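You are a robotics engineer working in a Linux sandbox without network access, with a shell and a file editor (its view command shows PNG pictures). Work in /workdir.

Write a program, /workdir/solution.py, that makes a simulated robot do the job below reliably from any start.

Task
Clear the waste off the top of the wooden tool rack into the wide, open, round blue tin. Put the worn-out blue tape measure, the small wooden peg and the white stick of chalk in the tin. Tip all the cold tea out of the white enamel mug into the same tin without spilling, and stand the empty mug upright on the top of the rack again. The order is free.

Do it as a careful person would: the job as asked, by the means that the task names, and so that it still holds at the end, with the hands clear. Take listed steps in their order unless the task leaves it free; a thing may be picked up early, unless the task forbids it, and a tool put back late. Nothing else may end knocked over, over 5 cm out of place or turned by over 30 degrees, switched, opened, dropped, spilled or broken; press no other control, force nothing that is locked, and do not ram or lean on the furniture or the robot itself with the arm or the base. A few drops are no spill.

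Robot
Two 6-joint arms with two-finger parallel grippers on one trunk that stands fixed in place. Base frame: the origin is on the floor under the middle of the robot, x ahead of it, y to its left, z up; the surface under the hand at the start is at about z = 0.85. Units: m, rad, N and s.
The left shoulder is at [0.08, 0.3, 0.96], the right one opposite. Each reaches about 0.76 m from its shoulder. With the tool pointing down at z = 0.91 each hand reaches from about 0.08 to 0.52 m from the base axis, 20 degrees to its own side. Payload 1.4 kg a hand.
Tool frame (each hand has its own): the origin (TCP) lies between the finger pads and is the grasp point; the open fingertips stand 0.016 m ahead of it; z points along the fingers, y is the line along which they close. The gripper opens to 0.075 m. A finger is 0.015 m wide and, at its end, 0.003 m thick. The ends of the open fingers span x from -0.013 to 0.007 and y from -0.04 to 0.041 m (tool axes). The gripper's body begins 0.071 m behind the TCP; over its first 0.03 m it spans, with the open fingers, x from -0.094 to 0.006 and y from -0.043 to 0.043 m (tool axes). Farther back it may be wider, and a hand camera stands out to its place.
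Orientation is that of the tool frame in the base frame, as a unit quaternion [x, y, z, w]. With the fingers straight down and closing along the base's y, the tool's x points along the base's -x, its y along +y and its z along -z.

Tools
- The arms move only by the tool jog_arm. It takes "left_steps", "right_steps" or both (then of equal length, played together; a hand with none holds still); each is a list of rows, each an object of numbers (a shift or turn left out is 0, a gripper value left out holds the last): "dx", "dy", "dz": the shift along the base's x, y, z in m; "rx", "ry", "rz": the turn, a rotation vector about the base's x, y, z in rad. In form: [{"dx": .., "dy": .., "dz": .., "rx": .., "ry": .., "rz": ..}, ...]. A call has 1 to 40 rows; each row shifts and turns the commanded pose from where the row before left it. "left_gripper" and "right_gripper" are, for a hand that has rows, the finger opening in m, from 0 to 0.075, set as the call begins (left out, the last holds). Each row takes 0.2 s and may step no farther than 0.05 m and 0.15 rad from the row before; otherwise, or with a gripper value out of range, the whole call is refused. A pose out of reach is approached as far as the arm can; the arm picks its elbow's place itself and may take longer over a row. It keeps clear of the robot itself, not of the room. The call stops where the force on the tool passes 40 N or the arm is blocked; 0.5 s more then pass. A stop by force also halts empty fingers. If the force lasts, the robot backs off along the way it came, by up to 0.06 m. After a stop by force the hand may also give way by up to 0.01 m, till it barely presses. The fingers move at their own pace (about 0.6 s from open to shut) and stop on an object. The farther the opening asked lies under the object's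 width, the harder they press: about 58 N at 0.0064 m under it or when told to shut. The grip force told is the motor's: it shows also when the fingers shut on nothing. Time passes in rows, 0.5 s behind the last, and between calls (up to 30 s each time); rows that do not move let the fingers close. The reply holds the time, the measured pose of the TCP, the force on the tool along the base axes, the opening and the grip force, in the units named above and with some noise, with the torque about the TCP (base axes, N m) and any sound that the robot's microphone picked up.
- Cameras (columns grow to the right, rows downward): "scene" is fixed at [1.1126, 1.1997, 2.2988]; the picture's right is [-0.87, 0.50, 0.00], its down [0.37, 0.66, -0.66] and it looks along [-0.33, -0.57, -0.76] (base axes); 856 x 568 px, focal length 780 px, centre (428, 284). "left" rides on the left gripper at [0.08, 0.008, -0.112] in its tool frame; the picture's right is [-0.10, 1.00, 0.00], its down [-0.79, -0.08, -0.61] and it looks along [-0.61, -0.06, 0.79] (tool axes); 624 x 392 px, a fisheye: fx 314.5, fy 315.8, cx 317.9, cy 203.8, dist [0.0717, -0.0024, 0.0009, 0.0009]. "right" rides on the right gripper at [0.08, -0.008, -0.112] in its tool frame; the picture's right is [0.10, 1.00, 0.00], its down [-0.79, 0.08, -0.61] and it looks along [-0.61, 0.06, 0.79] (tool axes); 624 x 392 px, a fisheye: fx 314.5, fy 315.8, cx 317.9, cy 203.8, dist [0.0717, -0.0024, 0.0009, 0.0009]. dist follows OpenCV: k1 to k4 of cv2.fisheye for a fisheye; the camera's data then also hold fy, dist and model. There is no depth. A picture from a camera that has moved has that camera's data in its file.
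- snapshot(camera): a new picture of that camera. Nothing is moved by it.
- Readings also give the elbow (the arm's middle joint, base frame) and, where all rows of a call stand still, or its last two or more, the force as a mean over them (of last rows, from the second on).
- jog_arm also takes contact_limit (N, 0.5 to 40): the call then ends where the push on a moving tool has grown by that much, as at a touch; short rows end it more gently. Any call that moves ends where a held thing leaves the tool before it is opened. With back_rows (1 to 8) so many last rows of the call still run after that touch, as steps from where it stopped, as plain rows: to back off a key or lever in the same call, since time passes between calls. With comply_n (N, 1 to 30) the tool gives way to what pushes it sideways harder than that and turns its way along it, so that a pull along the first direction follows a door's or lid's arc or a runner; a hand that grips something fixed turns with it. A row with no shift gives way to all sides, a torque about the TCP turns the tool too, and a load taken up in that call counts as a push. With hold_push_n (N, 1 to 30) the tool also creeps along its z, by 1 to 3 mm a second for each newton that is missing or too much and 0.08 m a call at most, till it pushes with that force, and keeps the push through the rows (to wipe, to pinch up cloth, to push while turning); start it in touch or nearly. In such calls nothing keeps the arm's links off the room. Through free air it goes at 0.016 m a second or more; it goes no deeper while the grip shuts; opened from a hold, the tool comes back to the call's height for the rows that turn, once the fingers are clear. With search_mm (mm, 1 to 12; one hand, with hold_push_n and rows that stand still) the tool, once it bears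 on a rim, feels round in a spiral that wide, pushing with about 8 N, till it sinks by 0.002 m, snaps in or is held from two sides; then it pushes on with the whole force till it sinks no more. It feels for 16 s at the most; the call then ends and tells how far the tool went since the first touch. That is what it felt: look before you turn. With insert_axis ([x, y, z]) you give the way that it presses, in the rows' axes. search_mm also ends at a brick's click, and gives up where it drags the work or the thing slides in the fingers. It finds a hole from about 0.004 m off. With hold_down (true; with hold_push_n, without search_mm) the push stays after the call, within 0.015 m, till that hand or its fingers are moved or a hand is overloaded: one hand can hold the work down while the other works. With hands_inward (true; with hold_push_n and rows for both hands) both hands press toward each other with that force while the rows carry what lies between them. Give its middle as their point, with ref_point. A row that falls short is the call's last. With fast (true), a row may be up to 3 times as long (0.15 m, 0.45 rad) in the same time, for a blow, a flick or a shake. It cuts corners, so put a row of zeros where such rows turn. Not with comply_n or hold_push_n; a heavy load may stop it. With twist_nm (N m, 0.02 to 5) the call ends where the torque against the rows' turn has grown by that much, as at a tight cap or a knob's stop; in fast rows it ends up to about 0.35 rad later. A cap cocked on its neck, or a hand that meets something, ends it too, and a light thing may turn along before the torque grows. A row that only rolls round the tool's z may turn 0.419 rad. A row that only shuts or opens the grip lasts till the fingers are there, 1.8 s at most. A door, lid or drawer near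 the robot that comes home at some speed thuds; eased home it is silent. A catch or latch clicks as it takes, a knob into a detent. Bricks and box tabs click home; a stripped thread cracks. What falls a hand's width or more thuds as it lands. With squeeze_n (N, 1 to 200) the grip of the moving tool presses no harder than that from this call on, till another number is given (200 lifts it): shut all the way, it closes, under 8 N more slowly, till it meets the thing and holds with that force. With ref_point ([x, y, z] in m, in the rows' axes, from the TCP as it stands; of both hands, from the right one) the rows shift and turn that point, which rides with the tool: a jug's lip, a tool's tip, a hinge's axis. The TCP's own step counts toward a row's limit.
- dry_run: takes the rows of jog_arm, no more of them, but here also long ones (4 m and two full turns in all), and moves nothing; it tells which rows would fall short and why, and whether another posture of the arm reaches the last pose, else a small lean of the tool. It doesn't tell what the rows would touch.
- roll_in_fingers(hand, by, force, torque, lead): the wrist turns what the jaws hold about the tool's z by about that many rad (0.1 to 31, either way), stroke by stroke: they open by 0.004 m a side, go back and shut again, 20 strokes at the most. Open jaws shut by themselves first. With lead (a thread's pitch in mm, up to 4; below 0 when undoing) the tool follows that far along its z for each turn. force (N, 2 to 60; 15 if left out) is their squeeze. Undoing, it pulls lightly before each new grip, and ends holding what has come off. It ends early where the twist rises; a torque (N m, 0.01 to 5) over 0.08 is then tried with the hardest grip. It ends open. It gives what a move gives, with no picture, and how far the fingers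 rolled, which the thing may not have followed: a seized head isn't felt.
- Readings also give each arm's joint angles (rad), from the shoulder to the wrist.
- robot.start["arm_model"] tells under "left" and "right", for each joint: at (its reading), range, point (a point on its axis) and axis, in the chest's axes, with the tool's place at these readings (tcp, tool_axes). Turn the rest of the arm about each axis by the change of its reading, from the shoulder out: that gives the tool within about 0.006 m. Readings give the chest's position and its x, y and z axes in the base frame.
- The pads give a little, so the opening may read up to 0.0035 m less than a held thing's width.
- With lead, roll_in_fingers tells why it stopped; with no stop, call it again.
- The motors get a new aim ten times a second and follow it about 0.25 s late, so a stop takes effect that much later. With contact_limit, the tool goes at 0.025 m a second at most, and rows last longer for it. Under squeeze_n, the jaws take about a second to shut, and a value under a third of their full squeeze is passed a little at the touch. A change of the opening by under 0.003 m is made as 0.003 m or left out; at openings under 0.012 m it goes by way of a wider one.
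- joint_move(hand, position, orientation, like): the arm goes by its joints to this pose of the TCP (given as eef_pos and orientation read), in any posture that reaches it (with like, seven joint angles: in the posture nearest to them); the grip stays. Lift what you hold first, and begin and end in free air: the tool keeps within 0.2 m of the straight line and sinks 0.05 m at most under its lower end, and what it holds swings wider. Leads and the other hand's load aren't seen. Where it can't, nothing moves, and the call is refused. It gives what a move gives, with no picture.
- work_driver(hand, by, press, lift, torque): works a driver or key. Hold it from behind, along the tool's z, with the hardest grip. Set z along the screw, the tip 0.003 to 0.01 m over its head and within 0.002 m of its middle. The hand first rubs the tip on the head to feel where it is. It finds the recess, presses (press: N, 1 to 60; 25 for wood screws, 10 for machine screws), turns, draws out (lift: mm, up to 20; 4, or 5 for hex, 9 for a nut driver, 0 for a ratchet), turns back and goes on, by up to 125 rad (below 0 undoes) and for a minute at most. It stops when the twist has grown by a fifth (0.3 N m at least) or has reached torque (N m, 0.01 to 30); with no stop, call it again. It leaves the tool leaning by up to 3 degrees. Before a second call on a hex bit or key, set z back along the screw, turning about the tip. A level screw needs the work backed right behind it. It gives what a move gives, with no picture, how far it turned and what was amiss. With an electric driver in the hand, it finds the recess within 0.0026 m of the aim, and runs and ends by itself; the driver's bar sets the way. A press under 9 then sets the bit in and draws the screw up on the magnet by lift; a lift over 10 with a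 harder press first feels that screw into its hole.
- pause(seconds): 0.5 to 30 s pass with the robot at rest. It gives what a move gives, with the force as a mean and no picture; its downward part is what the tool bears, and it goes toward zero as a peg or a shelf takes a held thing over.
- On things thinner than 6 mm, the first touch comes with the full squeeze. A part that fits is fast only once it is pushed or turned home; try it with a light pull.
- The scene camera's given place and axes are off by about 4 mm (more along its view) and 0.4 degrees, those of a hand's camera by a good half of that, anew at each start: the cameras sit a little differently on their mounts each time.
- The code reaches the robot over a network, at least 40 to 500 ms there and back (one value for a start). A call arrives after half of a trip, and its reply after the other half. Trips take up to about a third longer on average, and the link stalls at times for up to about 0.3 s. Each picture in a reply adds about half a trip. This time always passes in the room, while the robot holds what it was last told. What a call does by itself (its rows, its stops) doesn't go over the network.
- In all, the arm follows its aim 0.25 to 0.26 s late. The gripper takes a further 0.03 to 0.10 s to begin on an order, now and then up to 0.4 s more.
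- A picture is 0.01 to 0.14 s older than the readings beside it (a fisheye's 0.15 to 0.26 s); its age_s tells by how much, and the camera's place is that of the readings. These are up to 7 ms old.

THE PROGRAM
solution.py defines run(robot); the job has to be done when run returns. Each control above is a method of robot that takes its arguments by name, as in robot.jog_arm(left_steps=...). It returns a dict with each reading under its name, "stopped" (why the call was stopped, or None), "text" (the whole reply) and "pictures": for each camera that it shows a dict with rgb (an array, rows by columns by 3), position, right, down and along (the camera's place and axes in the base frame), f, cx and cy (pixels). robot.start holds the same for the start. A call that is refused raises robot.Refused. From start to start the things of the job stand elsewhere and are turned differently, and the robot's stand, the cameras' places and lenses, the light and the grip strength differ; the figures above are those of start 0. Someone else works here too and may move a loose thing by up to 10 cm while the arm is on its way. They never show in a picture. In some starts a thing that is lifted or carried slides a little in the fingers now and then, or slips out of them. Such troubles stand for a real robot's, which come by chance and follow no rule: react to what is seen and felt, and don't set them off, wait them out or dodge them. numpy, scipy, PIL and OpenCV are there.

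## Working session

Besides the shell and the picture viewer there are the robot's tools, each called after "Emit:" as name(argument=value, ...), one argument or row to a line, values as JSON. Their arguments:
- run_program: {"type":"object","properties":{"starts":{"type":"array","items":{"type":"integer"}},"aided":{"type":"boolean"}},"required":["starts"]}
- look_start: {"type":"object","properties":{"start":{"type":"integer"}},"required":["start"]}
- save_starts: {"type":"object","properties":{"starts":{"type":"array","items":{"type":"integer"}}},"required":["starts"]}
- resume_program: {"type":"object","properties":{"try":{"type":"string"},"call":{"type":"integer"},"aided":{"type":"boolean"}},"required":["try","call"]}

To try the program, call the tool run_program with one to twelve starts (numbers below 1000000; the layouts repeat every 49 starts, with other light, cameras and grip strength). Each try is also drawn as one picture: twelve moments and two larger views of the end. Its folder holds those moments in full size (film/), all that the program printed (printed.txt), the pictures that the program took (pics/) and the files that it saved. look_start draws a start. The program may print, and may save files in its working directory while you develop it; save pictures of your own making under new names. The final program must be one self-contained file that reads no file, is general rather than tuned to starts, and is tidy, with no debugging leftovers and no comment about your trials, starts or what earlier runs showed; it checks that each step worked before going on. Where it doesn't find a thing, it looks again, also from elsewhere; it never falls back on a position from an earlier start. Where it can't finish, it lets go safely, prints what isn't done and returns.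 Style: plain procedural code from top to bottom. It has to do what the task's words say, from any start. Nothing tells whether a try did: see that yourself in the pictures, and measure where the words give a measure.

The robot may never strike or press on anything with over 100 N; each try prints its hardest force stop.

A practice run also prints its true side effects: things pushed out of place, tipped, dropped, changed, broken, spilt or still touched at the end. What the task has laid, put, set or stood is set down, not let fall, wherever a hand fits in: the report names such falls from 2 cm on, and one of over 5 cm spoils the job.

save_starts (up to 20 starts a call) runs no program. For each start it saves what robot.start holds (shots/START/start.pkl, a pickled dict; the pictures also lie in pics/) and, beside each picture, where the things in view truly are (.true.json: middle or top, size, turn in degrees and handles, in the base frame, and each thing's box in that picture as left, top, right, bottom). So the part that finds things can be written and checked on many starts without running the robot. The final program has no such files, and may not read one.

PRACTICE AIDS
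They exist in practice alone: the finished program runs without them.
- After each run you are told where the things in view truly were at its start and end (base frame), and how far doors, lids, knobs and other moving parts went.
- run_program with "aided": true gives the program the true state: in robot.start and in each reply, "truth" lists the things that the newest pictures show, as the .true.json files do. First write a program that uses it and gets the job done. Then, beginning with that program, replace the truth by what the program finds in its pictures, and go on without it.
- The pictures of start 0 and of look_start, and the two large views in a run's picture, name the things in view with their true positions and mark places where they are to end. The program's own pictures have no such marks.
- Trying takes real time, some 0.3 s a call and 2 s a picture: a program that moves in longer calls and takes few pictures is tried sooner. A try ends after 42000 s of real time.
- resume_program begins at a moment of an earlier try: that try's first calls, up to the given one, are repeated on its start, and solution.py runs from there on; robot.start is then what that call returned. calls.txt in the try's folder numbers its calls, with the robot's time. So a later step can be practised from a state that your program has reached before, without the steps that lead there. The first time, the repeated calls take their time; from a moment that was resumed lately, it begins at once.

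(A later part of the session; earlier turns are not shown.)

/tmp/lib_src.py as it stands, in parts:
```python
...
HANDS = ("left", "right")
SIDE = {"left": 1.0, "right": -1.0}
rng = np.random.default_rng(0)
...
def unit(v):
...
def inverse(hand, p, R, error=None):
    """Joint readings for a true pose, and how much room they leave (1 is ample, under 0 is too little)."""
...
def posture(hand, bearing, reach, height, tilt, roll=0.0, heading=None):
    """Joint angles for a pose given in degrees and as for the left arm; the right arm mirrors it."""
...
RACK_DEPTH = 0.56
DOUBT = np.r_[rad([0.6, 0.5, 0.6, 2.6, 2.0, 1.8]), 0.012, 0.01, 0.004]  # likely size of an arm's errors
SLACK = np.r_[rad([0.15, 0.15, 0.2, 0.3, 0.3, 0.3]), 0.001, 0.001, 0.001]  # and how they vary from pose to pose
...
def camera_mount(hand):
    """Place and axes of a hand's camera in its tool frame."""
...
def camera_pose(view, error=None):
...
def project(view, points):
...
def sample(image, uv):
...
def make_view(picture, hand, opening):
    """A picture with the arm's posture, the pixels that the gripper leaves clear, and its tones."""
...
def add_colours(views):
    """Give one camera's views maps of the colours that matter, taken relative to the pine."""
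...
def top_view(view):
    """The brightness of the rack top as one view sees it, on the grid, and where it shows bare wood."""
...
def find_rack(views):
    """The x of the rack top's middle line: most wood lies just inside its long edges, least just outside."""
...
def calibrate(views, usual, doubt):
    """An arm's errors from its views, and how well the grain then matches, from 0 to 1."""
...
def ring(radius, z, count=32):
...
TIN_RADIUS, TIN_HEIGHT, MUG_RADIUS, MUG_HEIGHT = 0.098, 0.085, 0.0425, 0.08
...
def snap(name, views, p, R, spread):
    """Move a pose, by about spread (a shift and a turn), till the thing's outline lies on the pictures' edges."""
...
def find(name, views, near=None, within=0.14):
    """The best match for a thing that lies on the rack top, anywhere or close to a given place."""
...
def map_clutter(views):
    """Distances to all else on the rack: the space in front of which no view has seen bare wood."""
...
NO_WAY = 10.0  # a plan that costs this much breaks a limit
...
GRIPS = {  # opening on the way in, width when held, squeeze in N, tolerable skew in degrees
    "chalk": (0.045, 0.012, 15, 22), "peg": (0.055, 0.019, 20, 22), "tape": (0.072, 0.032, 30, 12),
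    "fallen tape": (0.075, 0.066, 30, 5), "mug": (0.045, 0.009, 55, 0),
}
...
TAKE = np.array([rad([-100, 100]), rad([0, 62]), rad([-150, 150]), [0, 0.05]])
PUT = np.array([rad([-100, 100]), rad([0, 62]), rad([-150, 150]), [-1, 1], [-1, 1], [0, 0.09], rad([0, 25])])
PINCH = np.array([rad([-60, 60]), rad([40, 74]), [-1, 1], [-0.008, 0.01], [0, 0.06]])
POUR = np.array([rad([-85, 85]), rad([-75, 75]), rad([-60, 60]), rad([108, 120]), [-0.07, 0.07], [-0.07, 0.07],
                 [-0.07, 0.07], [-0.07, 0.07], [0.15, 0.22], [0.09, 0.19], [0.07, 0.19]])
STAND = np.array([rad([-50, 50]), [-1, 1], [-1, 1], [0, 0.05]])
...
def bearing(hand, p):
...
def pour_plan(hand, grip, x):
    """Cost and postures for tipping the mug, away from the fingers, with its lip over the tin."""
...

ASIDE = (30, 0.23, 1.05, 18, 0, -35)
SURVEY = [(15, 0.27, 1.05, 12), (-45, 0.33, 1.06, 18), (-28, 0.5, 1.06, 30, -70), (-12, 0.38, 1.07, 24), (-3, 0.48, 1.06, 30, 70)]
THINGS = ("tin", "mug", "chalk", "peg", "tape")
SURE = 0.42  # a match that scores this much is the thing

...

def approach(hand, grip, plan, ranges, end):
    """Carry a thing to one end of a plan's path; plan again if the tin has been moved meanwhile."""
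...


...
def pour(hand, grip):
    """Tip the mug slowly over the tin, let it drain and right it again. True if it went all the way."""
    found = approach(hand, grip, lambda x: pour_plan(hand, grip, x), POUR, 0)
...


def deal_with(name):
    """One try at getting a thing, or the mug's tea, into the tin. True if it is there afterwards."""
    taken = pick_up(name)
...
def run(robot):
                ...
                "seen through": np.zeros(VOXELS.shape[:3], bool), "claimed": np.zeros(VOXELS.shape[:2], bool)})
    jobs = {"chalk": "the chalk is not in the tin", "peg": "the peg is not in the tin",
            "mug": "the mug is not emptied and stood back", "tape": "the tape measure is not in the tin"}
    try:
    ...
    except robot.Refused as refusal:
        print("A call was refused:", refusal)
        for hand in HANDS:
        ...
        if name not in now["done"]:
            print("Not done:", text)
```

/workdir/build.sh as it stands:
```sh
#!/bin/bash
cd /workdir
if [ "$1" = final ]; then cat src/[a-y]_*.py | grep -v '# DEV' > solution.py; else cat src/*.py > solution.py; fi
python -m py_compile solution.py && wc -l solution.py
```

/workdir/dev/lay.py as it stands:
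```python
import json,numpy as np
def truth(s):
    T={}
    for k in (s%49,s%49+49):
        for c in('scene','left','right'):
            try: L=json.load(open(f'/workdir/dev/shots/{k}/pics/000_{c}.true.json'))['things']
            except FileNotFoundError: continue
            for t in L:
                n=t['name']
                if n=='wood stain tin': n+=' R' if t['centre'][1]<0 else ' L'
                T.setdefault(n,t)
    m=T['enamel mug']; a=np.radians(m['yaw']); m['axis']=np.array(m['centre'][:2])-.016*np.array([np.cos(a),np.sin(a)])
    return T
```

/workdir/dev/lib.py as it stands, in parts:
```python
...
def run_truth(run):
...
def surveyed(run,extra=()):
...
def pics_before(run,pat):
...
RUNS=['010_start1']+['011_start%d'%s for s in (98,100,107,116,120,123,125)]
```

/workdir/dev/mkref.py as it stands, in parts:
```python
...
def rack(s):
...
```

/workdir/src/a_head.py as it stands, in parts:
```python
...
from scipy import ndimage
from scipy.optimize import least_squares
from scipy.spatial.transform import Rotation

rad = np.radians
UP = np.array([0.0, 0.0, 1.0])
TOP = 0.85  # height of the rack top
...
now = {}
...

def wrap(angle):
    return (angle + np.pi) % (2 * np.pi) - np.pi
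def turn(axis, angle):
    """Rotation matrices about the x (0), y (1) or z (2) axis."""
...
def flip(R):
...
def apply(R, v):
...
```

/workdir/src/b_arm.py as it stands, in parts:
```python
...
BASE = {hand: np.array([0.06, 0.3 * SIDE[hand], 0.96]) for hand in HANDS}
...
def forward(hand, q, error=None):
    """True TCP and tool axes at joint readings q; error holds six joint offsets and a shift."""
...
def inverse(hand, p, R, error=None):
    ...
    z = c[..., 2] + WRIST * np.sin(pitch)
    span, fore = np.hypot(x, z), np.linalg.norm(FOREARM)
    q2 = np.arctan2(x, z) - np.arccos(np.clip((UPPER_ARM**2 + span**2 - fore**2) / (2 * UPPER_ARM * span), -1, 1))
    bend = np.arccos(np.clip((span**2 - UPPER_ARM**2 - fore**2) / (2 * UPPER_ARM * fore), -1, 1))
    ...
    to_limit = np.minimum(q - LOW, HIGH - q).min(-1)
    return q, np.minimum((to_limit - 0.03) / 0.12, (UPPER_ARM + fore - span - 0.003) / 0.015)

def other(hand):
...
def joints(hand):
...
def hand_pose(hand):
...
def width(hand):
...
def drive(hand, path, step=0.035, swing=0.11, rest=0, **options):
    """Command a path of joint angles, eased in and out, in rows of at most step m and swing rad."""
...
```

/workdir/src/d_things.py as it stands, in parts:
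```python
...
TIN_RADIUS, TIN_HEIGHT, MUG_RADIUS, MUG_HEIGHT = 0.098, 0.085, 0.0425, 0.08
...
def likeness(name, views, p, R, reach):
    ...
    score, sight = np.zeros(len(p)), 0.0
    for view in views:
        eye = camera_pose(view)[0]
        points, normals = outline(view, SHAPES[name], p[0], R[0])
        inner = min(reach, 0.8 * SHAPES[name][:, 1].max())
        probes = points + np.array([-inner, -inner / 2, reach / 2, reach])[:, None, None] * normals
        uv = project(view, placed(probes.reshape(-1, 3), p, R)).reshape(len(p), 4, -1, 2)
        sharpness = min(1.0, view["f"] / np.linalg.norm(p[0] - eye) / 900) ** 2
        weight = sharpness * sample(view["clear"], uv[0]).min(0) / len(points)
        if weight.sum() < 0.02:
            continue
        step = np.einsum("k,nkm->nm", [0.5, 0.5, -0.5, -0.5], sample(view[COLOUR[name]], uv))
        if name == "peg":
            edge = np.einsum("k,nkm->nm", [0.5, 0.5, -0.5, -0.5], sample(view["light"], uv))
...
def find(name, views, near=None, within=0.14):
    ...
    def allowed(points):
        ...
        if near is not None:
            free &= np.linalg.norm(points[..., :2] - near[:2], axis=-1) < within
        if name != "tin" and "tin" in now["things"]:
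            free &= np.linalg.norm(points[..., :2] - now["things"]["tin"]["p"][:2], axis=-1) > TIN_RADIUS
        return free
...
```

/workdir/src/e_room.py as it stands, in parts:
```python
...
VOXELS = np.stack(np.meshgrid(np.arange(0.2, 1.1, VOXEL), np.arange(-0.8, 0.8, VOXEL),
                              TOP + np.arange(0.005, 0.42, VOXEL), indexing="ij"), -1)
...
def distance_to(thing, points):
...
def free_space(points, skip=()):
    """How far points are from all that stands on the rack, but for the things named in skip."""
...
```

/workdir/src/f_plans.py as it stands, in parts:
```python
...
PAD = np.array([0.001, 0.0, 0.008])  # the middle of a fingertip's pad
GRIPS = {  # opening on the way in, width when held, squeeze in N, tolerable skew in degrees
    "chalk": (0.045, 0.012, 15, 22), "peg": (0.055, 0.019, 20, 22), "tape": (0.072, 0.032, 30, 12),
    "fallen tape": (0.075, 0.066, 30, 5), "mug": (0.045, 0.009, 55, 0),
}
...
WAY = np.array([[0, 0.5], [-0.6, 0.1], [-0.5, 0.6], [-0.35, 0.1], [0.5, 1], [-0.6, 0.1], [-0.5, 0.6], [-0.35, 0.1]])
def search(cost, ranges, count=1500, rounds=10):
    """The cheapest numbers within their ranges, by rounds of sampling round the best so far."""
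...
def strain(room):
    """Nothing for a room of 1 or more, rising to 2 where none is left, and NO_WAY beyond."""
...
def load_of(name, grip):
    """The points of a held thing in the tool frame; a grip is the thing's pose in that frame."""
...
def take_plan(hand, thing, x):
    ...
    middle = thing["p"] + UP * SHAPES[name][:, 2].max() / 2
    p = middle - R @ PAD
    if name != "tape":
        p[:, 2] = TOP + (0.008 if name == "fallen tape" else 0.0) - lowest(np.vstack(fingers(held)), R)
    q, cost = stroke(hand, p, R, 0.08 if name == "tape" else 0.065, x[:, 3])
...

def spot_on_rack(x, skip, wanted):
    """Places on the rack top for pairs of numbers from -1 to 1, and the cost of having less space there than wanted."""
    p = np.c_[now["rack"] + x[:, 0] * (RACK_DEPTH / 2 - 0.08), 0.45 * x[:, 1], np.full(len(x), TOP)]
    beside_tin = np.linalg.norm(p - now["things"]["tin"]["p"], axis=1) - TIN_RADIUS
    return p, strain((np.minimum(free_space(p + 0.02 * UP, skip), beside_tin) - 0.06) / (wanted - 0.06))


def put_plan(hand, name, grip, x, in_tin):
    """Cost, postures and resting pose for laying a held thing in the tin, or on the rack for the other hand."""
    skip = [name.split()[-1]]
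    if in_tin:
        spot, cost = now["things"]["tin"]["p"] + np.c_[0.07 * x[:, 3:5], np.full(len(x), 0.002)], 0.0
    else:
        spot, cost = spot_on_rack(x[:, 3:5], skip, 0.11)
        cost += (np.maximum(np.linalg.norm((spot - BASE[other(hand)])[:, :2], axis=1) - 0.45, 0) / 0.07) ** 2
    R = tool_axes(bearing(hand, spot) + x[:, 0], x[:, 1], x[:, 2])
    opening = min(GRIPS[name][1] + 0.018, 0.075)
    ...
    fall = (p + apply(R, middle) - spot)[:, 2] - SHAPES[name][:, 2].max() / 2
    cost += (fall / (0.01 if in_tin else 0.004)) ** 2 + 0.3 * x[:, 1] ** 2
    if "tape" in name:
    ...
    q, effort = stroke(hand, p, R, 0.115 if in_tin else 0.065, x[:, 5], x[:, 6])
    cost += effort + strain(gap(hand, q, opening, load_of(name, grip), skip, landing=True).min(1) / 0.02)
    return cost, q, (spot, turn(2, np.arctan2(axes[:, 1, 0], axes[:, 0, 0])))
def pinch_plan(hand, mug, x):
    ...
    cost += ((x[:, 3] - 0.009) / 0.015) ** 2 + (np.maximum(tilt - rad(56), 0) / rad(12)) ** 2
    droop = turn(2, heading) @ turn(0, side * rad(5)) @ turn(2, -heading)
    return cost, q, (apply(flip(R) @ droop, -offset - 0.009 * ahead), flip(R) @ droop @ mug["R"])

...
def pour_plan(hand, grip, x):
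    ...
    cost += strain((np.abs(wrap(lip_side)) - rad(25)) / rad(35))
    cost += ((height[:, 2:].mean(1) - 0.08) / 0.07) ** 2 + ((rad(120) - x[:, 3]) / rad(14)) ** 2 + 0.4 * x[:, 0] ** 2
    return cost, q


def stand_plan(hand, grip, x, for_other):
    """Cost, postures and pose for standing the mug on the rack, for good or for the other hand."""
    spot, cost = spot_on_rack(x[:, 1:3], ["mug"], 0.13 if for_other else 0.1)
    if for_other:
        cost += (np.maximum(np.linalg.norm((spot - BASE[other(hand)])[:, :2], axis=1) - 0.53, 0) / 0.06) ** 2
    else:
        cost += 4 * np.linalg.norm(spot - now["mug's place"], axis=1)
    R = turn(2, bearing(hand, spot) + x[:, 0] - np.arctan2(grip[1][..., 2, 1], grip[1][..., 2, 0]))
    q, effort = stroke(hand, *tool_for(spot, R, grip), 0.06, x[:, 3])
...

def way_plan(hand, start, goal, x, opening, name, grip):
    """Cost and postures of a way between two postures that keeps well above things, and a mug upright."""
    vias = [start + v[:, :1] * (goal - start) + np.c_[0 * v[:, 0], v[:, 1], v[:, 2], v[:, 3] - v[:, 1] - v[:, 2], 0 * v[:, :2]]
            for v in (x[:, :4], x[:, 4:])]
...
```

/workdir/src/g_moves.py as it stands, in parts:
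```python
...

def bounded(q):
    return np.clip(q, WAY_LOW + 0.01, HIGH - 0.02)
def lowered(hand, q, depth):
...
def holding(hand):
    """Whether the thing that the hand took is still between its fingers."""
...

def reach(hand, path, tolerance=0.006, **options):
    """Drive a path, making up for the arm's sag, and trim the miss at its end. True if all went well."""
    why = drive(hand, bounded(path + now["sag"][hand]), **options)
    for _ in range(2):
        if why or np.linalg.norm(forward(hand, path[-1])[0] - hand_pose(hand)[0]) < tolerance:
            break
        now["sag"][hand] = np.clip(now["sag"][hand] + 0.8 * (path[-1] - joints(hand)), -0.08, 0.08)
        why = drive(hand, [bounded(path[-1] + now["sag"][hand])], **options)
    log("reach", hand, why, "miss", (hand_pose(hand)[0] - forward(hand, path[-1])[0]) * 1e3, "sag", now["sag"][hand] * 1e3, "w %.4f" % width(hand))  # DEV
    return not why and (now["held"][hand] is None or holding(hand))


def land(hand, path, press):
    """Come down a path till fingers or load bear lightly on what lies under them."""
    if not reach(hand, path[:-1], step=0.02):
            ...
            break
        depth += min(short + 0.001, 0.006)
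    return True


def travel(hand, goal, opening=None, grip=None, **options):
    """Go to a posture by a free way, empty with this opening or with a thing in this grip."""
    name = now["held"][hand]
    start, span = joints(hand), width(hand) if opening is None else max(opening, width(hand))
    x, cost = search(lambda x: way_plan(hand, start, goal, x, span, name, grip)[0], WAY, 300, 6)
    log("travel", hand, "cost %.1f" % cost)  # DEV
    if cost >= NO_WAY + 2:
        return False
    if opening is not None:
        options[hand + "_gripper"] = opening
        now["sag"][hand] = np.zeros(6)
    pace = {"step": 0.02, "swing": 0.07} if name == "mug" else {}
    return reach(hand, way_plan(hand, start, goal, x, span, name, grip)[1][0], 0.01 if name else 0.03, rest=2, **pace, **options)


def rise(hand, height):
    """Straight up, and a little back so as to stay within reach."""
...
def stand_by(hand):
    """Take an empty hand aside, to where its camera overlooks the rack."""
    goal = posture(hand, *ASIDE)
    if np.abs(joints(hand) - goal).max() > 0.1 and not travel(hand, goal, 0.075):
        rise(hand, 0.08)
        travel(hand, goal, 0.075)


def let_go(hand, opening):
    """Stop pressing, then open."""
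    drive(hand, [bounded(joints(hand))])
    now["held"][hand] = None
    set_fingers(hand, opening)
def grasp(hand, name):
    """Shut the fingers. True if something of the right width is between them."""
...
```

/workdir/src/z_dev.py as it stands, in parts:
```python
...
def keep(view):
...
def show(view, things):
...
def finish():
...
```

```bash
cd /workdir; cp -r src /tmp/src_before_rewrite; python - <<'EOF'
import re
def sub(f,a,b,n=1):
    s=open(f).read(); assert s.count(a)>=1,(f,a); open(f,'w').write(s.replace(a,b) if n==0 else s.replace(a,b,n))
sub('src/a_head.py','from scipy.optimize import least_squares\n','')
s=open('src/b_arm.py').read().rstrip('\n')+'\n'; open('src/b_arm.py','w').write(s)
# room
sub('src/e_room.py','''    for view in views:
        now["seen through"] |= sample(view["plain"], project(view, VOXELS)) > 0.5
    solid = ~now["seen through"] & (VOXELS[..., 0] > now["rack"] - RACK_DEPTH / 2 + 0.05)
    solid[..., 4:] = np.logical_and.accumulate(solid[..., 4:], -1)
    height = (solid * VOXELS[..., 2]).max(-1)
    for thing in now["things"].values():
        footprint = VOXELS[:, :, 4]
        inside = np.linalg.norm(footprint[..., :2] - thing["p"][:2], axis=-1) < {"tin": TIN_RADIUS, "mug": MUG_RADIUS}.get(thing["name"], 0)
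        now["claimed"] |= inside | (distance_to(thing, footprint) < 0.025)
    height = ndimage.grey_opening(np.where(now["claimed"] | (height < TOP + 0.04), 0, height), 2)
    now["height"] = height
''','''    solid = VOXELS[..., 0] > now["rack"] - RACK_DEPTH / 2 + 0.05
    for view in views:
        solid &= sample(view["plain"], project(view, VOXELS)) < 0.5
    solid[..., 4:] = np.logical_and.accumulate(solid[..., 4:], -1)
    height, layer = (solid * VOXELS[..., 2]).max(-1), VOXELS[:, :, 4]
    for name, thing in now["things"].items():
        radius = {"tin": TIN_RADIUS, "mug": MUG_RADIUS}.get(name, 0)
        height[(span(layer, thing["p"]) < radius) | (distance_to(thing, layer) < 0.025)] = 0
    height = ndimage.grey_opening(np.where(height < TOP + 0.04, 0, height), 2)
    now["height"] = height  # DEV
''')
sub('src/a_head.py','''def wrap(angle):''','''def span(a, b):
    """The distance between points, seen from above."""
    return np.linalg.norm((a - b)[..., :2], axis=-1)


def wrap(angle):''')
s=open('src/b_arm.py').read()
s=s.replace('span, fore = np.hypot','far, fore = np.hypot').replace('span**2','far**2').replace('UPPER_ARM * span','UPPER_ARM * far').replace('fore - span -','fore - far -')
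open('src/b_arm.py','w').write(s)
sub('src/d_things.py','np.linalg.norm(points[..., :2] - near[:2], axis=-1) < within','span(points, near) < within')
sub('src/d_things.py','np.linalg.norm(points[..., :2] - now["things"]["tin"]["p"][:2], axis=-1) > TIN_RADIUS','span(points, now["things"]["tin"]["p"]) > TIN_RADIUS')
# plans
f='src/f_plans.py'
sub(f,'"tape": (0.072, 0.032, 30, 12),\n    "fallen tape": (0.075, 0.066, 30, 5)','"tape": (0.072, 0.032, 55, 12),\n    "fallen tape": (0.075, 0.066, 55, 5)')
sub(f,'''    p = middle - R @ PAD
    if name != "tape":
''','''    p = middle - R @ ([-0.002, 0.0, 0.0] if name == "tape" else PAD)
    if name != "tape":
''')
sub(f,'''def spot_on_rack(x, skip, wanted):
    """Places on the rack top for pairs of numbers from -1 to 1, and the cost of having less space there than wanted."""
    p = np.c_[now["rack"] + x[:, 0] * (RACK_DEPTH / 2 - 0.08), 0.45 * x[:, 1], np.full(len(x), TOP)]
    beside_tin = np.linalg.norm(p - now["things"]["tin"]["p"], axis=1) - TIN_RADIUS
    return p, strain((np.minimum(free_space(p + 0.02 * UP, skip), beside_tin) - 0.06) / (wanted - 0.06))


def put_plan(hand, name, grip, x, in_tin):
    """Cost, postures and resting pose for laying a held thing in the tin, or on the rack for the other hand."""
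    skip = [name.split()[-1]]
    if in_tin:
        spot, cost = now["things"]["tin"]["p"] + np.c_[0.07 * x[:, 3:5], np.full(len(x), 0.002)], 0.0
    else:
        spot, cost = spot_on_rack(x[:, 3:5], skip, 0.11)
        cost += (np.maximum(np.linalg.norm((spot - BASE[other(hand)])[:, :2], axis=1) - 0.45, 0) / 0.07) ** 2
''','''def spot_on_rack(x, skip, taker, handy):
    """Places on the rack top for pairs of numbers from -1 to 1; they cost if cramped or far from the taker."""
    p = np.c_[now["rack"] + x[:, 0] * (RACK_DEPTH / 2 - 0.09), 0.45 * x[:, 1], np.full(len(x), TOP)]
    space = np.minimum(free_space(p + 0.02 * UP, skip), span(p, now["things"]["tin"]["p"]) - TIN_RADIUS)
    return p, strain((space - 0.06) / 0.06) + (np.maximum(span(p, BASE[taker]) - handy, 0) / 0.06) ** 2


def put_plan(hand, name, grip, x, taker):
    """Cost, postures and resting pose for laying a held thing on the rack for a taker, or else in the tin."""
    skip, in_tin = [name.split()[-1]], taker is None
    if in_tin:
        spot, cost = now["things"]["tin"]["p"] + np.c_[0.07 * x[:, 3:5], np.full(len(x), 0.002)], 0.0
    else:
        spot, cost = spot_on_rack(x[:, 3:5], skip, taker, 0.45)
''')
sub(f,'(0.01 if in_tin else 0.004)) ** 2 + 0.3 * x[:, 1] ** 2','(0.015 if in_tin else 0.004)) ** 2 + 0.5 * x[:, 1] ** 2')
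sub(f,'load_of(name, grip), skip, landing=True).min(1) / 0.02)','load_of(name, grip), skip, landing=True).min(1) / 0.03)')
sub(f,'''    droop = turn(2, heading) @ turn(0, side * rad(5)) @ turn(2, -heading)
    return cost, q, (apply(flip(R) @ droop, -offset - 0.009 * ahead), flip(R) @ droop @ mug["R"])''',
'''    drooped = turn(1, rad(-6)) @ flip(R) @ turn(2, heading) @ turn(0, side * rad(5)) @ turn(2, -heading)
    return cost, q, (apply(drooped, -offset - 0.009 * ahead), drooped @ mug["R"])''')
sub(f,'''    cost += ((height[:, 2:].mean(1) - 0.08) / 0.07) ** 2 + ((rad(120) - x[:, 3]) / rad(14)) ** 2 + 0.4 * x[:, 0] ** 2
    return cost, q
''','''    cost += ((height[:, 2:].mean(1) - 0.08) / 0.07) ** 2 + ((rad(120) - x[:, 3]) / rad(14)) ** 2 + 0.4 * x[:, 0] ** 2
    return cost + min(max(span(tin, BASE[hand]) - 0.62, 0) / 0.06, 2) ** 2, q
''')
sub(f,'''def stand_plan(hand, grip, x, for_other):
    """Cost, postures and pose for standing the mug on the rack, for good or for the other hand."""
    spot, cost = spot_on_rack(x[:, 1:3], ["mug"], 0.13 if for_other else 0.1)
    if for_other:
        cost += (np.maximum(np.linalg.norm((spot - BASE[other(hand)])[:, :2], axis=1) - 0.53, 0) / 0.06) ** 2
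    else:
        cost += 4 * np.linalg.norm(spot - now["mug's place"], axis=1)
''','''def stand_plan(hand, grip, x, taker):
    """Cost, postures and pose for standing the mug on the rack, within a taker's reach."""
    spot, cost = spot_on_rack(x[:, 1:3], ["mug"], taker, 0.53)
    cost += span(spot, now["things"]["mug"]["p"])
''')
# moves
f='src/g_moves.py'
sub(f,'''    """Drive a path, making up for the arm's sag, and trim the miss at its end. True if all went well."""
    why = drive(hand, bounded(path + now["sag"][hand]), **options)
    for _ in range(2):
        if why or np.linalg.norm(forward(hand, path[-1])[0] - hand_pose(hand)[0]) < tolerance:
            break
        now["sag"][hand] = np.clip(now["sag"][hand] + 0.8 * (path[-1] - joints(hand)), -0.08, 0.08)
        why = drive(hand, [bounded(path[-1] + now["sag"][hand])], **options)
''','''    """Drive a path, making up for the arm's sag, and trim the miss at its end. True if all went well."""
    goal = bounded(path[-1])
    why = drive(hand, bounded(path + now["sag"][hand]), **options)
    for trims_left in (2, 1, 0):
        miss = np.linalg.norm(forward(hand, goal)[0] - hand_pose(hand)[0])
        if not why and miss > max(2.5 * tolerance, 0.04 if trims_left else 0.015):
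            why = "held up"
            relax(hand)
        if why or miss < tolerance or not trims_left:
            break
        now["sag"][hand] = np.clip(now["sag"][hand] + 0.8 * (goal - joints(hand)), -0.06, 0.06)
        why = drive(hand, [bounded(goal + now["sag"][hand])], **options)
''')
sub(f,'''def reach(hand''','''def relax(hand):
    """Stop pressing on whatever the hand may touch."""
    now["sag"][hand] = np.zeros(6)
    drive(hand, [bounded(joints(hand))])


def reach(hand''')
sub(f,'''        depth += min(short + 0.001, 0.006)
    return True
''','''        depth += min(short + 0.001, 0.006)
    return short < 0.022
''')
sub(f,'''def travel(hand, goal, opening=None, grip=None, **options):
    """Go to a posture by a free way, empty with this opening or with a thing in this grip."""
    name = now["held"][hand]
    start, span = joints(hand), width(hand) if opening is None else max(opening, width(hand))
    x, cost = search(lambda x: way_plan(hand, start, goal, x, span, name, grip)[0], WAY, 300, 6)
''','''def travel(hand, goal, opening=0.0):
    """Go to a posture by a free way, with the thing that is held or else with this opening."""
    name, start, widest = now["held"][hand], joints(hand), max(opening, width(hand))
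    x, cost = search(lambda x: way_plan(hand, start, goal, x, widest)[0], WAY, 300, 6)
''')
sub(f,'''    if opening is not None:
        options[hand + "_gripper"] = opening
        now["sag"][hand] = np.zeros(6)
    pace = {"step": 0.02, "swing": 0.07} if name == "mug" else {}
    return reach(hand, way_plan(hand, start, goal, x, span, name, grip)[1][0], 0.01 if name else 0.03, rest=2, **pace, **options)
''','''    path = way_plan(hand, start, goal, x, widest)[1][0]
    if name:
        return reach(hand, path, 0.01, rest=2, **({"step": 0.02, "swing": 0.07} if name == "mug" else {}))
    now["sag"][hand] = np.zeros(6)
    return reach(hand, path, 0.03, rest=2, **{hand + "_gripper": opening})
''')
sub(f,'''    """Stop pressing, then open."""
    drive(hand, [bounded(joints(hand))])
''','''    relax(hand)
''')
sub('src/f_plans.py','''def way_plan(hand, start, goal, x, opening, name, grip):
    """Cost and postures of a way between two postures that keeps well above things, and a mug upright."""
''','''def way_plan(hand, start, goal, x, opening):
    """Cost and postures of a way between two postures that keeps well above things, and a mug upright."""
    name, grip = now["held"][hand], now["grip"][hand]
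''')
EOF
grep -h "update tin 3" runs/011*/log.txt | sed 's/.*score//' | awk '{print $1}' | cut -d/ -f1 | sort -n | tr '\n' ' '; echo; grep -h " reach " runs/011_start{116,120,125}/log.txt | python -c "
import sys,re,numpy as np
m=[np.linalg.norm([float(x) for x in re.search(r'miss \[(.*?)\]',l).group(1).split()]) for l in sys.stdin]
print(np.sort(m).round())"
```

```text
0.20 0.23 0.27 0.27 0.27 0.28 0.29 0.30 0.35 0.35 0.40 0.41 0.41 0.42 0.42 0.42 0.44 0.45 0.47 0.50 0.51 0.53 0.53 0.54 0.55 0.56 0.57 0.58 0.58 0.58 0.58 0.59 0.60 0.61 0.62 0.70 0.72 0.73 
[ 0.  1.  1.  1.  1.  1.  1.  1.  1.  1.  1.  1.  1.  2.  2.  2.  2.  2.
  2.  2.  2.  2.  2.  2.  2.  2.  2.  2.  2.  2.  2.  3.  3.  3.  3.  3.
  3.  3.  4.  4.  4.  4.  4.  4.  4.  4.  4.  4.  4.  4.  4.  5.  5.  5.
  5.  5.  5.  5.  5.  5.  5.  5.  5.  5.  5.  5.  5.  5.  5.  5.  5.  5.
  5.  5.  5.  5.  5.  6.  6.  6.  6.  6.  6.  6.  6.  6.  6.  6.  6.  6.
  6.  6.  6.  6.  6.  6.  7.  7.  7.  7.  7.  7.  7.  7.  7.  7.  7.  7.
  7.  7.  8.  8.  8.  8.  8.  8.  8.  8.  8.  8.  8.  8.  9.  9.  9.  9.
  9. 10. 10. 10. 10. 10. 10. 10. 10. 11. 11. 11. 11. 13. 15.]
```

```bash
cd /workdir; cat > src/h_looks.py <<'EOF'


# ---------------------------------------------------------------- looking

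SURVEY = [(15, 0.27, 1.05, 12), (-45, 0.33, 1.06, 18), (-28, 0.5, 1.06, 30, -70), (-12, 0.38, 1.07, 24),
          (-3, 0.48, 1.06, 30, 70)]
SURE = {"tin": 0.22, "mug": 0.35, "chalk": 0.45, "peg": 0.42, "tape": 0.38}  # a match this good is the thing


def picture_of(camera):
    picture = now["robot"].snapshot(camera=camera)["pictures"][camera]
    view = make_view(picture, camera, width(camera)) if camera in HANDS else make_view(picture, None, 0.0)
    keep(view)  # DEV
    return view


def snapshot(camera):
    """A new view. If a hand's view shows enough wood, it also tells that arm's errors in its present posture."""
    view = add_colours([picture_of(camera)])[0]
    if camera in HANDS:
        match = calibrate([view], now["usual error"][camera], 3 * SLACK)[1]
        log("local", camera, "match %.2f" % match, (forward(camera, view["q"], view["error"])[0] - forward(camera, view["q"], now["usual error"][camera])[0]) * 1e3)  # DEV
        now["error"][camera] = view["error"] = view["error"] if match > 0.35 else now["usual error"][camera]
    return view


def sweep(hand):
    """Views from a round of high postures; every later round is swung to one side."""
    swing = rng.uniform(-8, 8) if hand in now["pine"] else 0.0
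    views = []
    for side, *rest in SURVEY:
        drive(hand, [posture(hand, side + swing, *rest)], rest=2, **{hand + "_gripper": 0.0})
        views.append(picture_of(hand))
    drive(hand, [posture(hand, *ASIDE)], **{hand + "_gripper": 0.075})
    return add_colours(views)


def survey():
    """Look the rack over, calibrate both arms, and find the things and all that is in the way."""
    if not all([stand_by(hand) for hand in HANDS]):
        return False
    views = {hand: sweep(hand) for hand in HANDS}
    scene = snapshot("scene")
    if "reference" not in now:
        now["rack"] = find_rack([scene])
        now["reference"] = top_view(scene)
    for hand in HANDS:
        for wanted in (0.45, 0.45, 0.4, 0.35, 0.3):
            error, match = calibrate(views[hand], np.zeros(9), DOUBT)
            if match > wanted:
                break
        else:
            return False
        now["error"][hand] = now["usual error"][hand] = error
        log("calibrated", hand, "%.2f" % match, np.degrees(error[:6]), error[6:] * 1e3)  # DEV
    views = views["left"] + views["right"] + [scene]
    now["rack"] = find_rack(views)
    for name in SURE:
        if (name == "mug" or name not in now["done"]) and not update(name, views):
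            now["things"].pop(name, None)
    map_clutter(views)
    now["stale"] = False
    return True


def update(name, views, near=None):
    """Look for a thing in fresh views and note where it is. True if they show it."""
    thing, old = find(name, views, near), now["things"].get(name)
    log("update", name, len(views), thing and (thing["name"], thing["p"] * 1e3, "yaw %.0f score %.2f/%.2f sight %.2f" % (np.degrees(np.arctan2(thing["R"][1, 0], thing["R"][0, 0])), thing["score"], now["runners"], thing["sight"])))  # DEV
    if thing is None or thing["score"] < SURE[name]:
        return False
    if old and name == "tin":
        for inside in now["done"] - {"mug"}:
            now["things"][inside]["p"] = now["things"][inside]["p"] + thing["p"] - old["p"]
    if old and name == "mug" and near is not None and not has_moved(old, thing):
        thing["R"] = old["R"]
    now["things"][name] = thing
    return True


def has_moved(old, new):
    turned = abs(old["R"][:, 0] @ new["R"][:, 1]) > 0.2 and new["name"] != "mug"
    return span(old["p"], new["p"]) > 0.012 or turned or old["name"] != new["name"]


def nearer_hand(p):
    return min(HANDS, key=lambda hand: span(p, BASE[hand]))


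def look_closely(place):
    """Views of a place from three sides by the nearer hand, and one by the scene camera."""
    hand, views = nearer_hand(place), []
    stand_by(other(hand))
    for side, back, roll in ((-10, 0.07, -70), (0, 0.14, 0), (13, 0.07, 70)):
        out = np.clip(span(place, BASE[hand]) - back, 0.24, 0.54 if roll else 0.5)
        side += np.degrees(bearing(hand, place)) * SIDE[hand]
        if travel(hand, bounded(posture(hand, side, out, 1.05, 12 + 80 * (out - 0.26), roll)), 0.075):
            views.append(snapshot(hand))
    stand_by(hand)
    return views + [snapshot("scene")]


def locate(name):
    """Find the tin and a thing anew: in a survey, or else from close to where they last were. True if both show."""
    last = dict(now["things"])
    if not survey():
        return False
    for missing in ("tin", name):
        if missing in last and missing not in now["things"]:
            update(missing, look_closely(last[missing]["p"]), last[missing]["p"])
    return "tin" in now["things"] and name in now["things"]


def look_down(hand, name):
    """Check a thing's place from the hand that is about to take it. True if the thing shows."""
    view, thing = snapshot(hand), now["things"][name]
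    if name != "mug":
        seen = update(name, [view], thing["p"])
        show(view, [now["things"][name]])  # DEV
        return seen
    starts = thing["p"] + np.vstack([np.zeros(3), ring(0.01, 0.0, 4)])
    fits = [snap("rim", [view], p, thing["R"], np.array([0.008, 0.008, 0.004, 0, 0, 0])) for p in starts]
    rim = max(fits, key=lambda fit: fit["score"])
    sight_line = unit(thing["p"] + MUG_HEIGHT * UP - camera_pose(view)[0])
    shift = rim["p"] - thing["p"]
    log("rim", "score %.2f" % rim["score"], shift * 1e3, "along %.1f" % (shift @ sight_line * 1e3))  # DEV
    show(view, [dict(rim, name="mug")])  # DEV
    shift -= 0.7 * (shift @ sight_line) * sight_line  # one picture tells little about distance
    if rim["score"] < 0.5 or np.linalg.norm(shift) > 0.012:
        return False
    now["things"][name] = dict(thing, p=thing["p"] + shift * [1, 1, 0])
    now["error"][hand] = now["error"][hand] - np.r_[np.zeros(8), shift[2]]
    return True


def measure_grip(hand, view):
    """Note the mug's pose in the fingers, as the hand's own camera sees it."""
    (p, R), grip = forward(hand, view["q"]), now["grip"][hand]
    mug = snap("mug", [view], p + R @ grip[0], R @ grip[1], np.array([0.005, 0.005, 0.005, 0.09, 0.09, 0]))
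    log("in hand", "score %.2f" % mug["score"], "rim shift", (R.T @ (mug["p"] + mug["R"][:, 2] * .08 - p) - grip[0] - grip[1][:, 2] * .08) * 1e3, "turn", np.degrees(Rotation.from_matrix(R.T @ mug["R"] @ grip[1].T).as_rotvec()), "up", mug["R"][:, 2] * 57)  # DEV
    show(view, [mug])  # DEV
    if mug["score"] > 0.3:
        now["grip"][hand] = R.T @ (mug["p"] - p), R.T @ mug["R"]


def over_tin(p):
    return span(p, now["things"]["tin"]["p"]) < TIN_RADIUS


def glance(hand):
    """Check from where the cameras are that nothing has slid or been moved. True if the tin shows where it was."""
    views = [snapshot(camera) for camera in ("scene", other(hand), hand)]
    held, tin = now["held"][hand] or "", now["things"]["tin"]
    if held == "mug":
        measure_grip(hand, views[-1])
    for name in ("mug", "tape"):
        old = now["things"].get(name)
        if old and name not in held and not over_tin(old["p"]):
            new = find(name, views, old["p"])
            log("glance", name, new and ("%.2f" % new["score"], (new["p"] - old["p"]) * 1e3))  # DEV
            if new and new["score"] > 0.5 and span(old["p"], new["p"]) > 0.025:
                now["things"][name], now["stale"] = new, True
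    return update("tin", views, tin["p"]) and not has_moved(tin, now["things"]["tin"])


def missed_tin(name, place):
    """Whether a thing that should have come to lie in the tin shows on the rack top near a place."""
    thing = now["things"].pop(name)
    views = look_closely(place)
    update("tin", views, now["things"]["tin"]["p"])
    if update(name, views, place):
        return True
    now["things"][name] = dict(thing, p=now["things"]["tin"]["p"])
    return False


def mug_stands_empty():
    """Whether the mug shows upright where it was stood, and the views that look down into it show no tea."""
    place = now["things"]["mug"]["p"]
    views = look_closely(place)
    if not update("mug", views, place):
        return False
    opening = np.vstack([ring(0.007 * k, MUG_HEIGHT, 7 * k) for k in range(1, 6)]) + now["things"]["mug"]["p"]
    tea = seen = 0.0
    for view in views:
        uv = project(view, opening)
        clear = sample(view["clear"], uv) * (unit(camera_pose(view)[0] - opening)[:, 2] > 0.55)
        tea, seen = tea + clear @ (sample(view["cool"], uv) < 0.35), seen + clear.sum()
        log("tea", view["hand"], "%.0f of %.0f" % (clear @ (sample(view["cool"], uv) < 0.35), clear.sum()))  # DEV
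    return tea <= 0.08 * seen
EOF
cat > src/i_job.py <<'EOF'


# ---------------------------------------------------------------- the job

JOBS = {"chalk": "the chalk is not in the tin", "peg": "the peg is not in the tin",
        "mug": "the mug is not emptied and stood back", "tape": "the tape measure is not in the tin"}


def whole_plan(hand, name, taker):
    """The cheapest way to take a thing and, with that grip, to set it down for a taker or else go to the tin."""
    thing = now["things"][name]
    if name == "mug":
        first, ranges = pinch_plan, (PINCH, STAND if taker else POUR)
    else:
        first, ranges = take_plan, (TAKE, PUT)

    def cost(x):
        effort, _, grip = first(hand, thing, x)
        x = x[:, len(ranges[0]):]
        if name != "mug":
            return effort + put_plan(hand, thing["name"], grip, x, taker)[0]
        return effort + (stand_plan(hand, grip, x, taker) if taker else pour_plan(hand, grip, x))[0]

    x, least = search(cost, np.vstack(ranges))
    log("plan", hand, name, taker, "cost %.1f" % least, np.round(x[0], 3).tolist())  # DEV
    return {"cost": least, "hand": hand, "taker": taker, "take": lambda thing: first(hand, thing, x)}


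def choose_plan(name):
    """Straight to the tin with the better hand, or first to a handier place if that is much easier."""
    place = now["things"][name]["p"]
    hand, taker = nearer_hand(place), nearer_hand(now["things"]["tin"]["p"])
    plans = [whole_plan(each, name, None) for each in HANDS if each == hand or span(place, BASE[each]) < 0.78]
    direct = min(plans, key=lambda plan: plan["cost"])
    detour = (1.5 if hand != taker else 3) + 3 * now["passed on"].count(name)
    if direct["cost"] > detour + 0.5:
        relay = whole_plan(hand, name, taker)
        if relay["cost"] + detour < direct["cost"]:
            return relay
    return direct


def take(name, plan):
    """Come down on a thing, grasp it and lift it. True if it is held; else the hand is left empty above it."""
    hand, shape = plan["hand"], now["things"][name]["name"]
    _, path, grip = plan["take"](now["things"][name])
    now["grip"][hand], down = (grip[0][0], grip[1][0]), path[0, ::-1]
    there = reach(hand, down, 0.003, step=0.015) if shape in ("mug", "tape") else land(hand, down, 0.002)
    if there and grasp(hand, shape):
        if reach(hand, path[0, 1:], 0.01, step=0.012, rest=2):
            return True
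        if holding(hand):
            land(hand, down, 0.003)
    let_go(hand, GRIPS[shape][0])
    rise(hand, 0.07)
    return False


def pick_up(name):
    """Take a thing off the rack, following it if it has been moved. Returns the plan, or None."""
    confirmed = False
    for _ in range(4):
        thing, plan = now["things"][name], choose_plan(name)
        hand = plan["hand"]
        if plan["cost"] >= NO_WAY or not stand_by(other(hand)):
            return None
        if not travel(hand, plan["take"](thing)[1][0, -1], GRIPS[thing["name"]][0]):
            return None
        seen = look_down(hand, name)
        if (seen or confirmed) and not has_moved(thing, now["things"][name]):
            return plan if take(name, plan) else None
        if not seen:
            rise(hand, 0.05)
            if not locate(name):
                return None
            confirmed = not has_moved(thing, now["things"][name])
    return None


def approach(hand, plan, ranges, end):
    """Carry a thing to one end of a plan's path; plan again if it has slid or the tin has been moved."""
    for leeway in (1.5, 3, NO_WAY, NO_WAY):
        x, cost = search(lambda x: plan(x)[0], ranges)
        log("approach", hand, "cost %.1f" % cost, np.round(x[0], 3).tolist())  # DEV
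        if cost >= NO_WAY or not travel(hand, plan(x)[1][0, end]):
            return None
        if glance(hand) and plan(x)[0][0] < min(cost + leeway, NO_WAY):
            return plan(x)
        log("again", "cost %.1f" % plan(x)[0][0])  # DEV
    return None


def set_down(hand, name, taker):
    """Set a held thing on the rack for a taker, or else in the tin. True if it was held until it was down."""
    shape = now["held"][hand]
    if name == "mug":
        measure_grip(hand, snapshot(hand))
        found = approach(hand, lambda x: stand_plan(hand, now["grip"][hand], x, taker), STAND, -1)
    else:
        found = approach(hand, lambda x: put_plan(hand, shape, now["grip"][hand], x, taker), PUT, -1)
    if found is None:
        return False
    _, path, (p, R) = found
    if not land(hand, path[0, ::-1], 0.004) or not holding(hand):
        if holding(hand):
            reach(hand, path[0, -2:], 0.03, step=0.02)
        return False
    let_go(hand, GRIPS["mug"][0] if name == "mug" else min(GRIPS[shape][1] + 0.018, 0.075))
    now["things"][name] = {"name": shape, "p": p[0], "R": R[0]}
    reach(hand, path[0, 1:], 0.03, step=0.02)
    return True


def pour(hand):
    """Tip the mug slowly over the tin, let it drain and right it again. True if it went all the way."""
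    measure_grip(hand, snapshot(hand))
    found = approach(hand, lambda x: pour_plan(hand, now["grip"][hand], x), POUR, 0)
    if found is None:
        return False
    path, reached = found[1][0], 0
    while reached < len(path) - 1 and reach(hand, path[reached + 1:reached + 2], 0.012, step=0.012, swing=0.04):
        reached += 1
        picture_of("scene") if reached in (3, 6) else None  # DEV
    if holding(hand):
        now["reading"] = now["robot"].pause(seconds=4.0)
        reach(hand, path[reached::-1], 0.015, step=0.02, swing=0.08, rest=2)
    return reached == len(path) - 1


def free_hand(hand):
    """Open a hand that has lost its thing; one that can't go on with its thing first lowers it till it rests."""
    if holding(hand):
        depths = np.arange(0.01, max(hand_pose(hand)[0][2] - TOP, 0.02), 0.01)
        drive(hand, [bounded(lowered(hand, joints(hand), depth)) for depth in depths], contact_limit=8)
    let_go(hand, max(0.05, width(hand) + 0.009))
    rise(hand, 0.08)


def deal_with(name):
    """One try at getting a thing, or the mug's tea, into the tin. True if it is there afterwards."""
    plan = pick_up(name)
    if plan is None:
        now["stale"] = True
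        return False
    hand, taker, done = plan["hand"], plan["taker"], False
    if taker:
        now["passed on"].append(name)
    for _ in range(2):
        if holding(hand) and not (taker or done):
            done = pour(hand) if name == "mug" else set_down(hand, name, None)
    for each in (taker or hand, hand, hand):
        if holding(hand):
            set_down(hand, name, each)
    if now["held"][hand]:
        place = hand_pose(hand)[0] * [1, 1, 0] + TOP * UP
        free_hand(hand)
        now["things"][name]["p"], now["stale"] = place, True
        return name != "mug" and over_tin(place) and not missed_tin(name, place)
    if name == "mug":
        return done and mug_stands_empty()
    return done and (glance(hand) or not missed_tin(name, now["things"][name]["p"]))


def run(robot):
    now.clear()
    now.update({"robot": robot, "reading": robot.start, "things": {}, "stale": True, "done": set(), "passed on": [],
                "pine": {}, "clutter": np.ones(VOXELS.shape[:3]), "held": dict.fromkeys(HANDS),
                "grip": dict.fromkeys(HANDS), "usual error": {}})
    now["error"] = {hand: np.zeros(9) for hand in HANDS}
    now["sag"] = {hand: np.zeros(6) for hand in HANDS}
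    now["command"] = {hand: joints(hand) for hand in HANDS}
    now["mount"] = {hand: camera_mount(hand) for hand in HANDS}
    try:
        for hand in HANDS:
            p, R = hand_pose(hand)
            drive(hand, [inverse(hand, p + z * UP, R)[0] for z in (0.04, 0.08, 0.11)] + [posture(hand, *ASIDE)])
        for name in 2 * list(JOBS):
            for _ in range(4):
                known = not now["stale"] and "tin" in now["things"] and name in now["things"]
                if name in now["done"] or not (known or locate(name)):
                    break
                if deal_with(name):
                    now["done"].add(name)
                log("=====", name, name in now["done"], now["reading"]["time_s"])  # DEV
        for hand in HANDS:
            stand_by(hand)
    except robot.Refused as refusal:
        print("A call was refused:", refusal)
        for hand in HANDS:
            if now["held"][hand]:
                free_hand(hand)
    finally:  # DEV
        finish()  # DEV
    for name, text in JOBS.items():
        if name not in now["done"]:
            print("Not done:", text)
EOF
python - <<'EOF'
def sub(f,a,b):
    s=open(f).read(); assert s.count(a)==1,(f,a); open(f,'w').write(s.replace(a,b))
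sub('src/g_moves.py','''def bounded(q):''','''ASIDE = (30, 0.23, 1.05, 18, 0, -35)


def bounded(q):''')
sub('src/g_moves.py','''    """Take an empty hand aside, to where its camera overlooks the rack."""
    goal = posture(hand, *ASIDE)
    if np.abs(joints(hand) - goal).max() > 0.1 and not travel(hand, goal, 0.075):
        rise(hand, 0.08)
        travel(hand, goal, 0.075)
''','''    """Take an empty hand aside, to where its camera overlooks the rack. True if it is there."""
    goal = posture(hand, *ASIDE)
    if np.abs(joints(hand) - goal).max() < 0.15 or travel(hand, goal, 0.075):
        return True
    rise(hand, 0.08)
    return travel(hand, goal, 0.075)
''')
sub('src/i_job.py','let_go(hand, max(0.05, width(hand) + 0.009))','let_go(hand, np.clip(width(hand) + 0.018, 0.045, 0.075))')
EOF
./build.sh; cat > dev/t34.py <<'EOF'
from lib import *
log=lambda *a: None
for run in RUNS:
    idx=pics_before(run,'update tin 3')
    if not idx: continue
    K,V,m=surveyed(run,[j for i in idx for j in (i-2,i-1,i)]); T=run_truth(run)
    now['things']={'tin':find('tin',V[:11])}; out=[]
    for i in idx:
        W=V[i-2:i+1]
        for v in W:
            if v['hand'] and calibrate([v],now['error'][v['hand']],3*SLACK)[1]<.35: v['error']=now['error'][v['hand']]
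        t=find('tin',W,now['things']['tin']['p']); out.append('%.2f/%.2f(%.0f)'%(t['score'],now['runners'],span(t['p'],now['things']['tin']['p'])*1e3))
    print(run,*out,flush=True)
EOF
cd dev; time python t34.py
```

```text
1331 solution.py
010_start1 0.72/0.09(0) 0.69/0.00(1) 0.46/0.00(2) 0.68/0.00(3) 0.66/0.00(3) 0.64/0.11(2)
011_start98 0.66/0.00(1) 0.33/0.01(2) 0.57/0.12(2) 0.55/0.11(2)
011_start100 0.73/0.00(1) 0.31/0.00(22) 0.41/0.00(1) 0.46/0.00(1) 0.60/0.10(2) 0.60/0.06(2)
011_start107 0.61/0.09(2) 0.63/0.00(1) 0.32/0.12(1) 0.22/0.08(1) 0.60/0.11(1) 0.50/0.04(4)
011_start116 0.57/0.06(1) 0.71/0.10(0) 0.34/0.03(2) 0.62/0.10(2) 0.34/0.08(1)
011_start120 0.73/0.09(1) 0.69/0.00(1) 0.71/0.00(1) 0.75/0.10(0) 0.40/0.00(1) 0.38/0.02(1) 0.59/0.01(2) 0.63/0.04(1)
011_start123 0.74/0.12(1) 0.69/0.05(0) 0.70/0.09(0)
011_start125 0.65/0.00(2) 0.59/0.00(3) 0.66/0.05(2) 0.37/0.00(4) 0.46/0.01(2) 0.65/0.12(2)
real	2m19.984s
user	2m36.077s
sys	0m12.362s
```

```bash
cd /workdir; sed -i 's/SURE = {"tin": 0.22/SURE = {"tin": 0.18/' src/h_looks.py; ./build.sh; python -m pyflakes solution.py 2>/dev/null | head
```

```text
1331 solution.py
```

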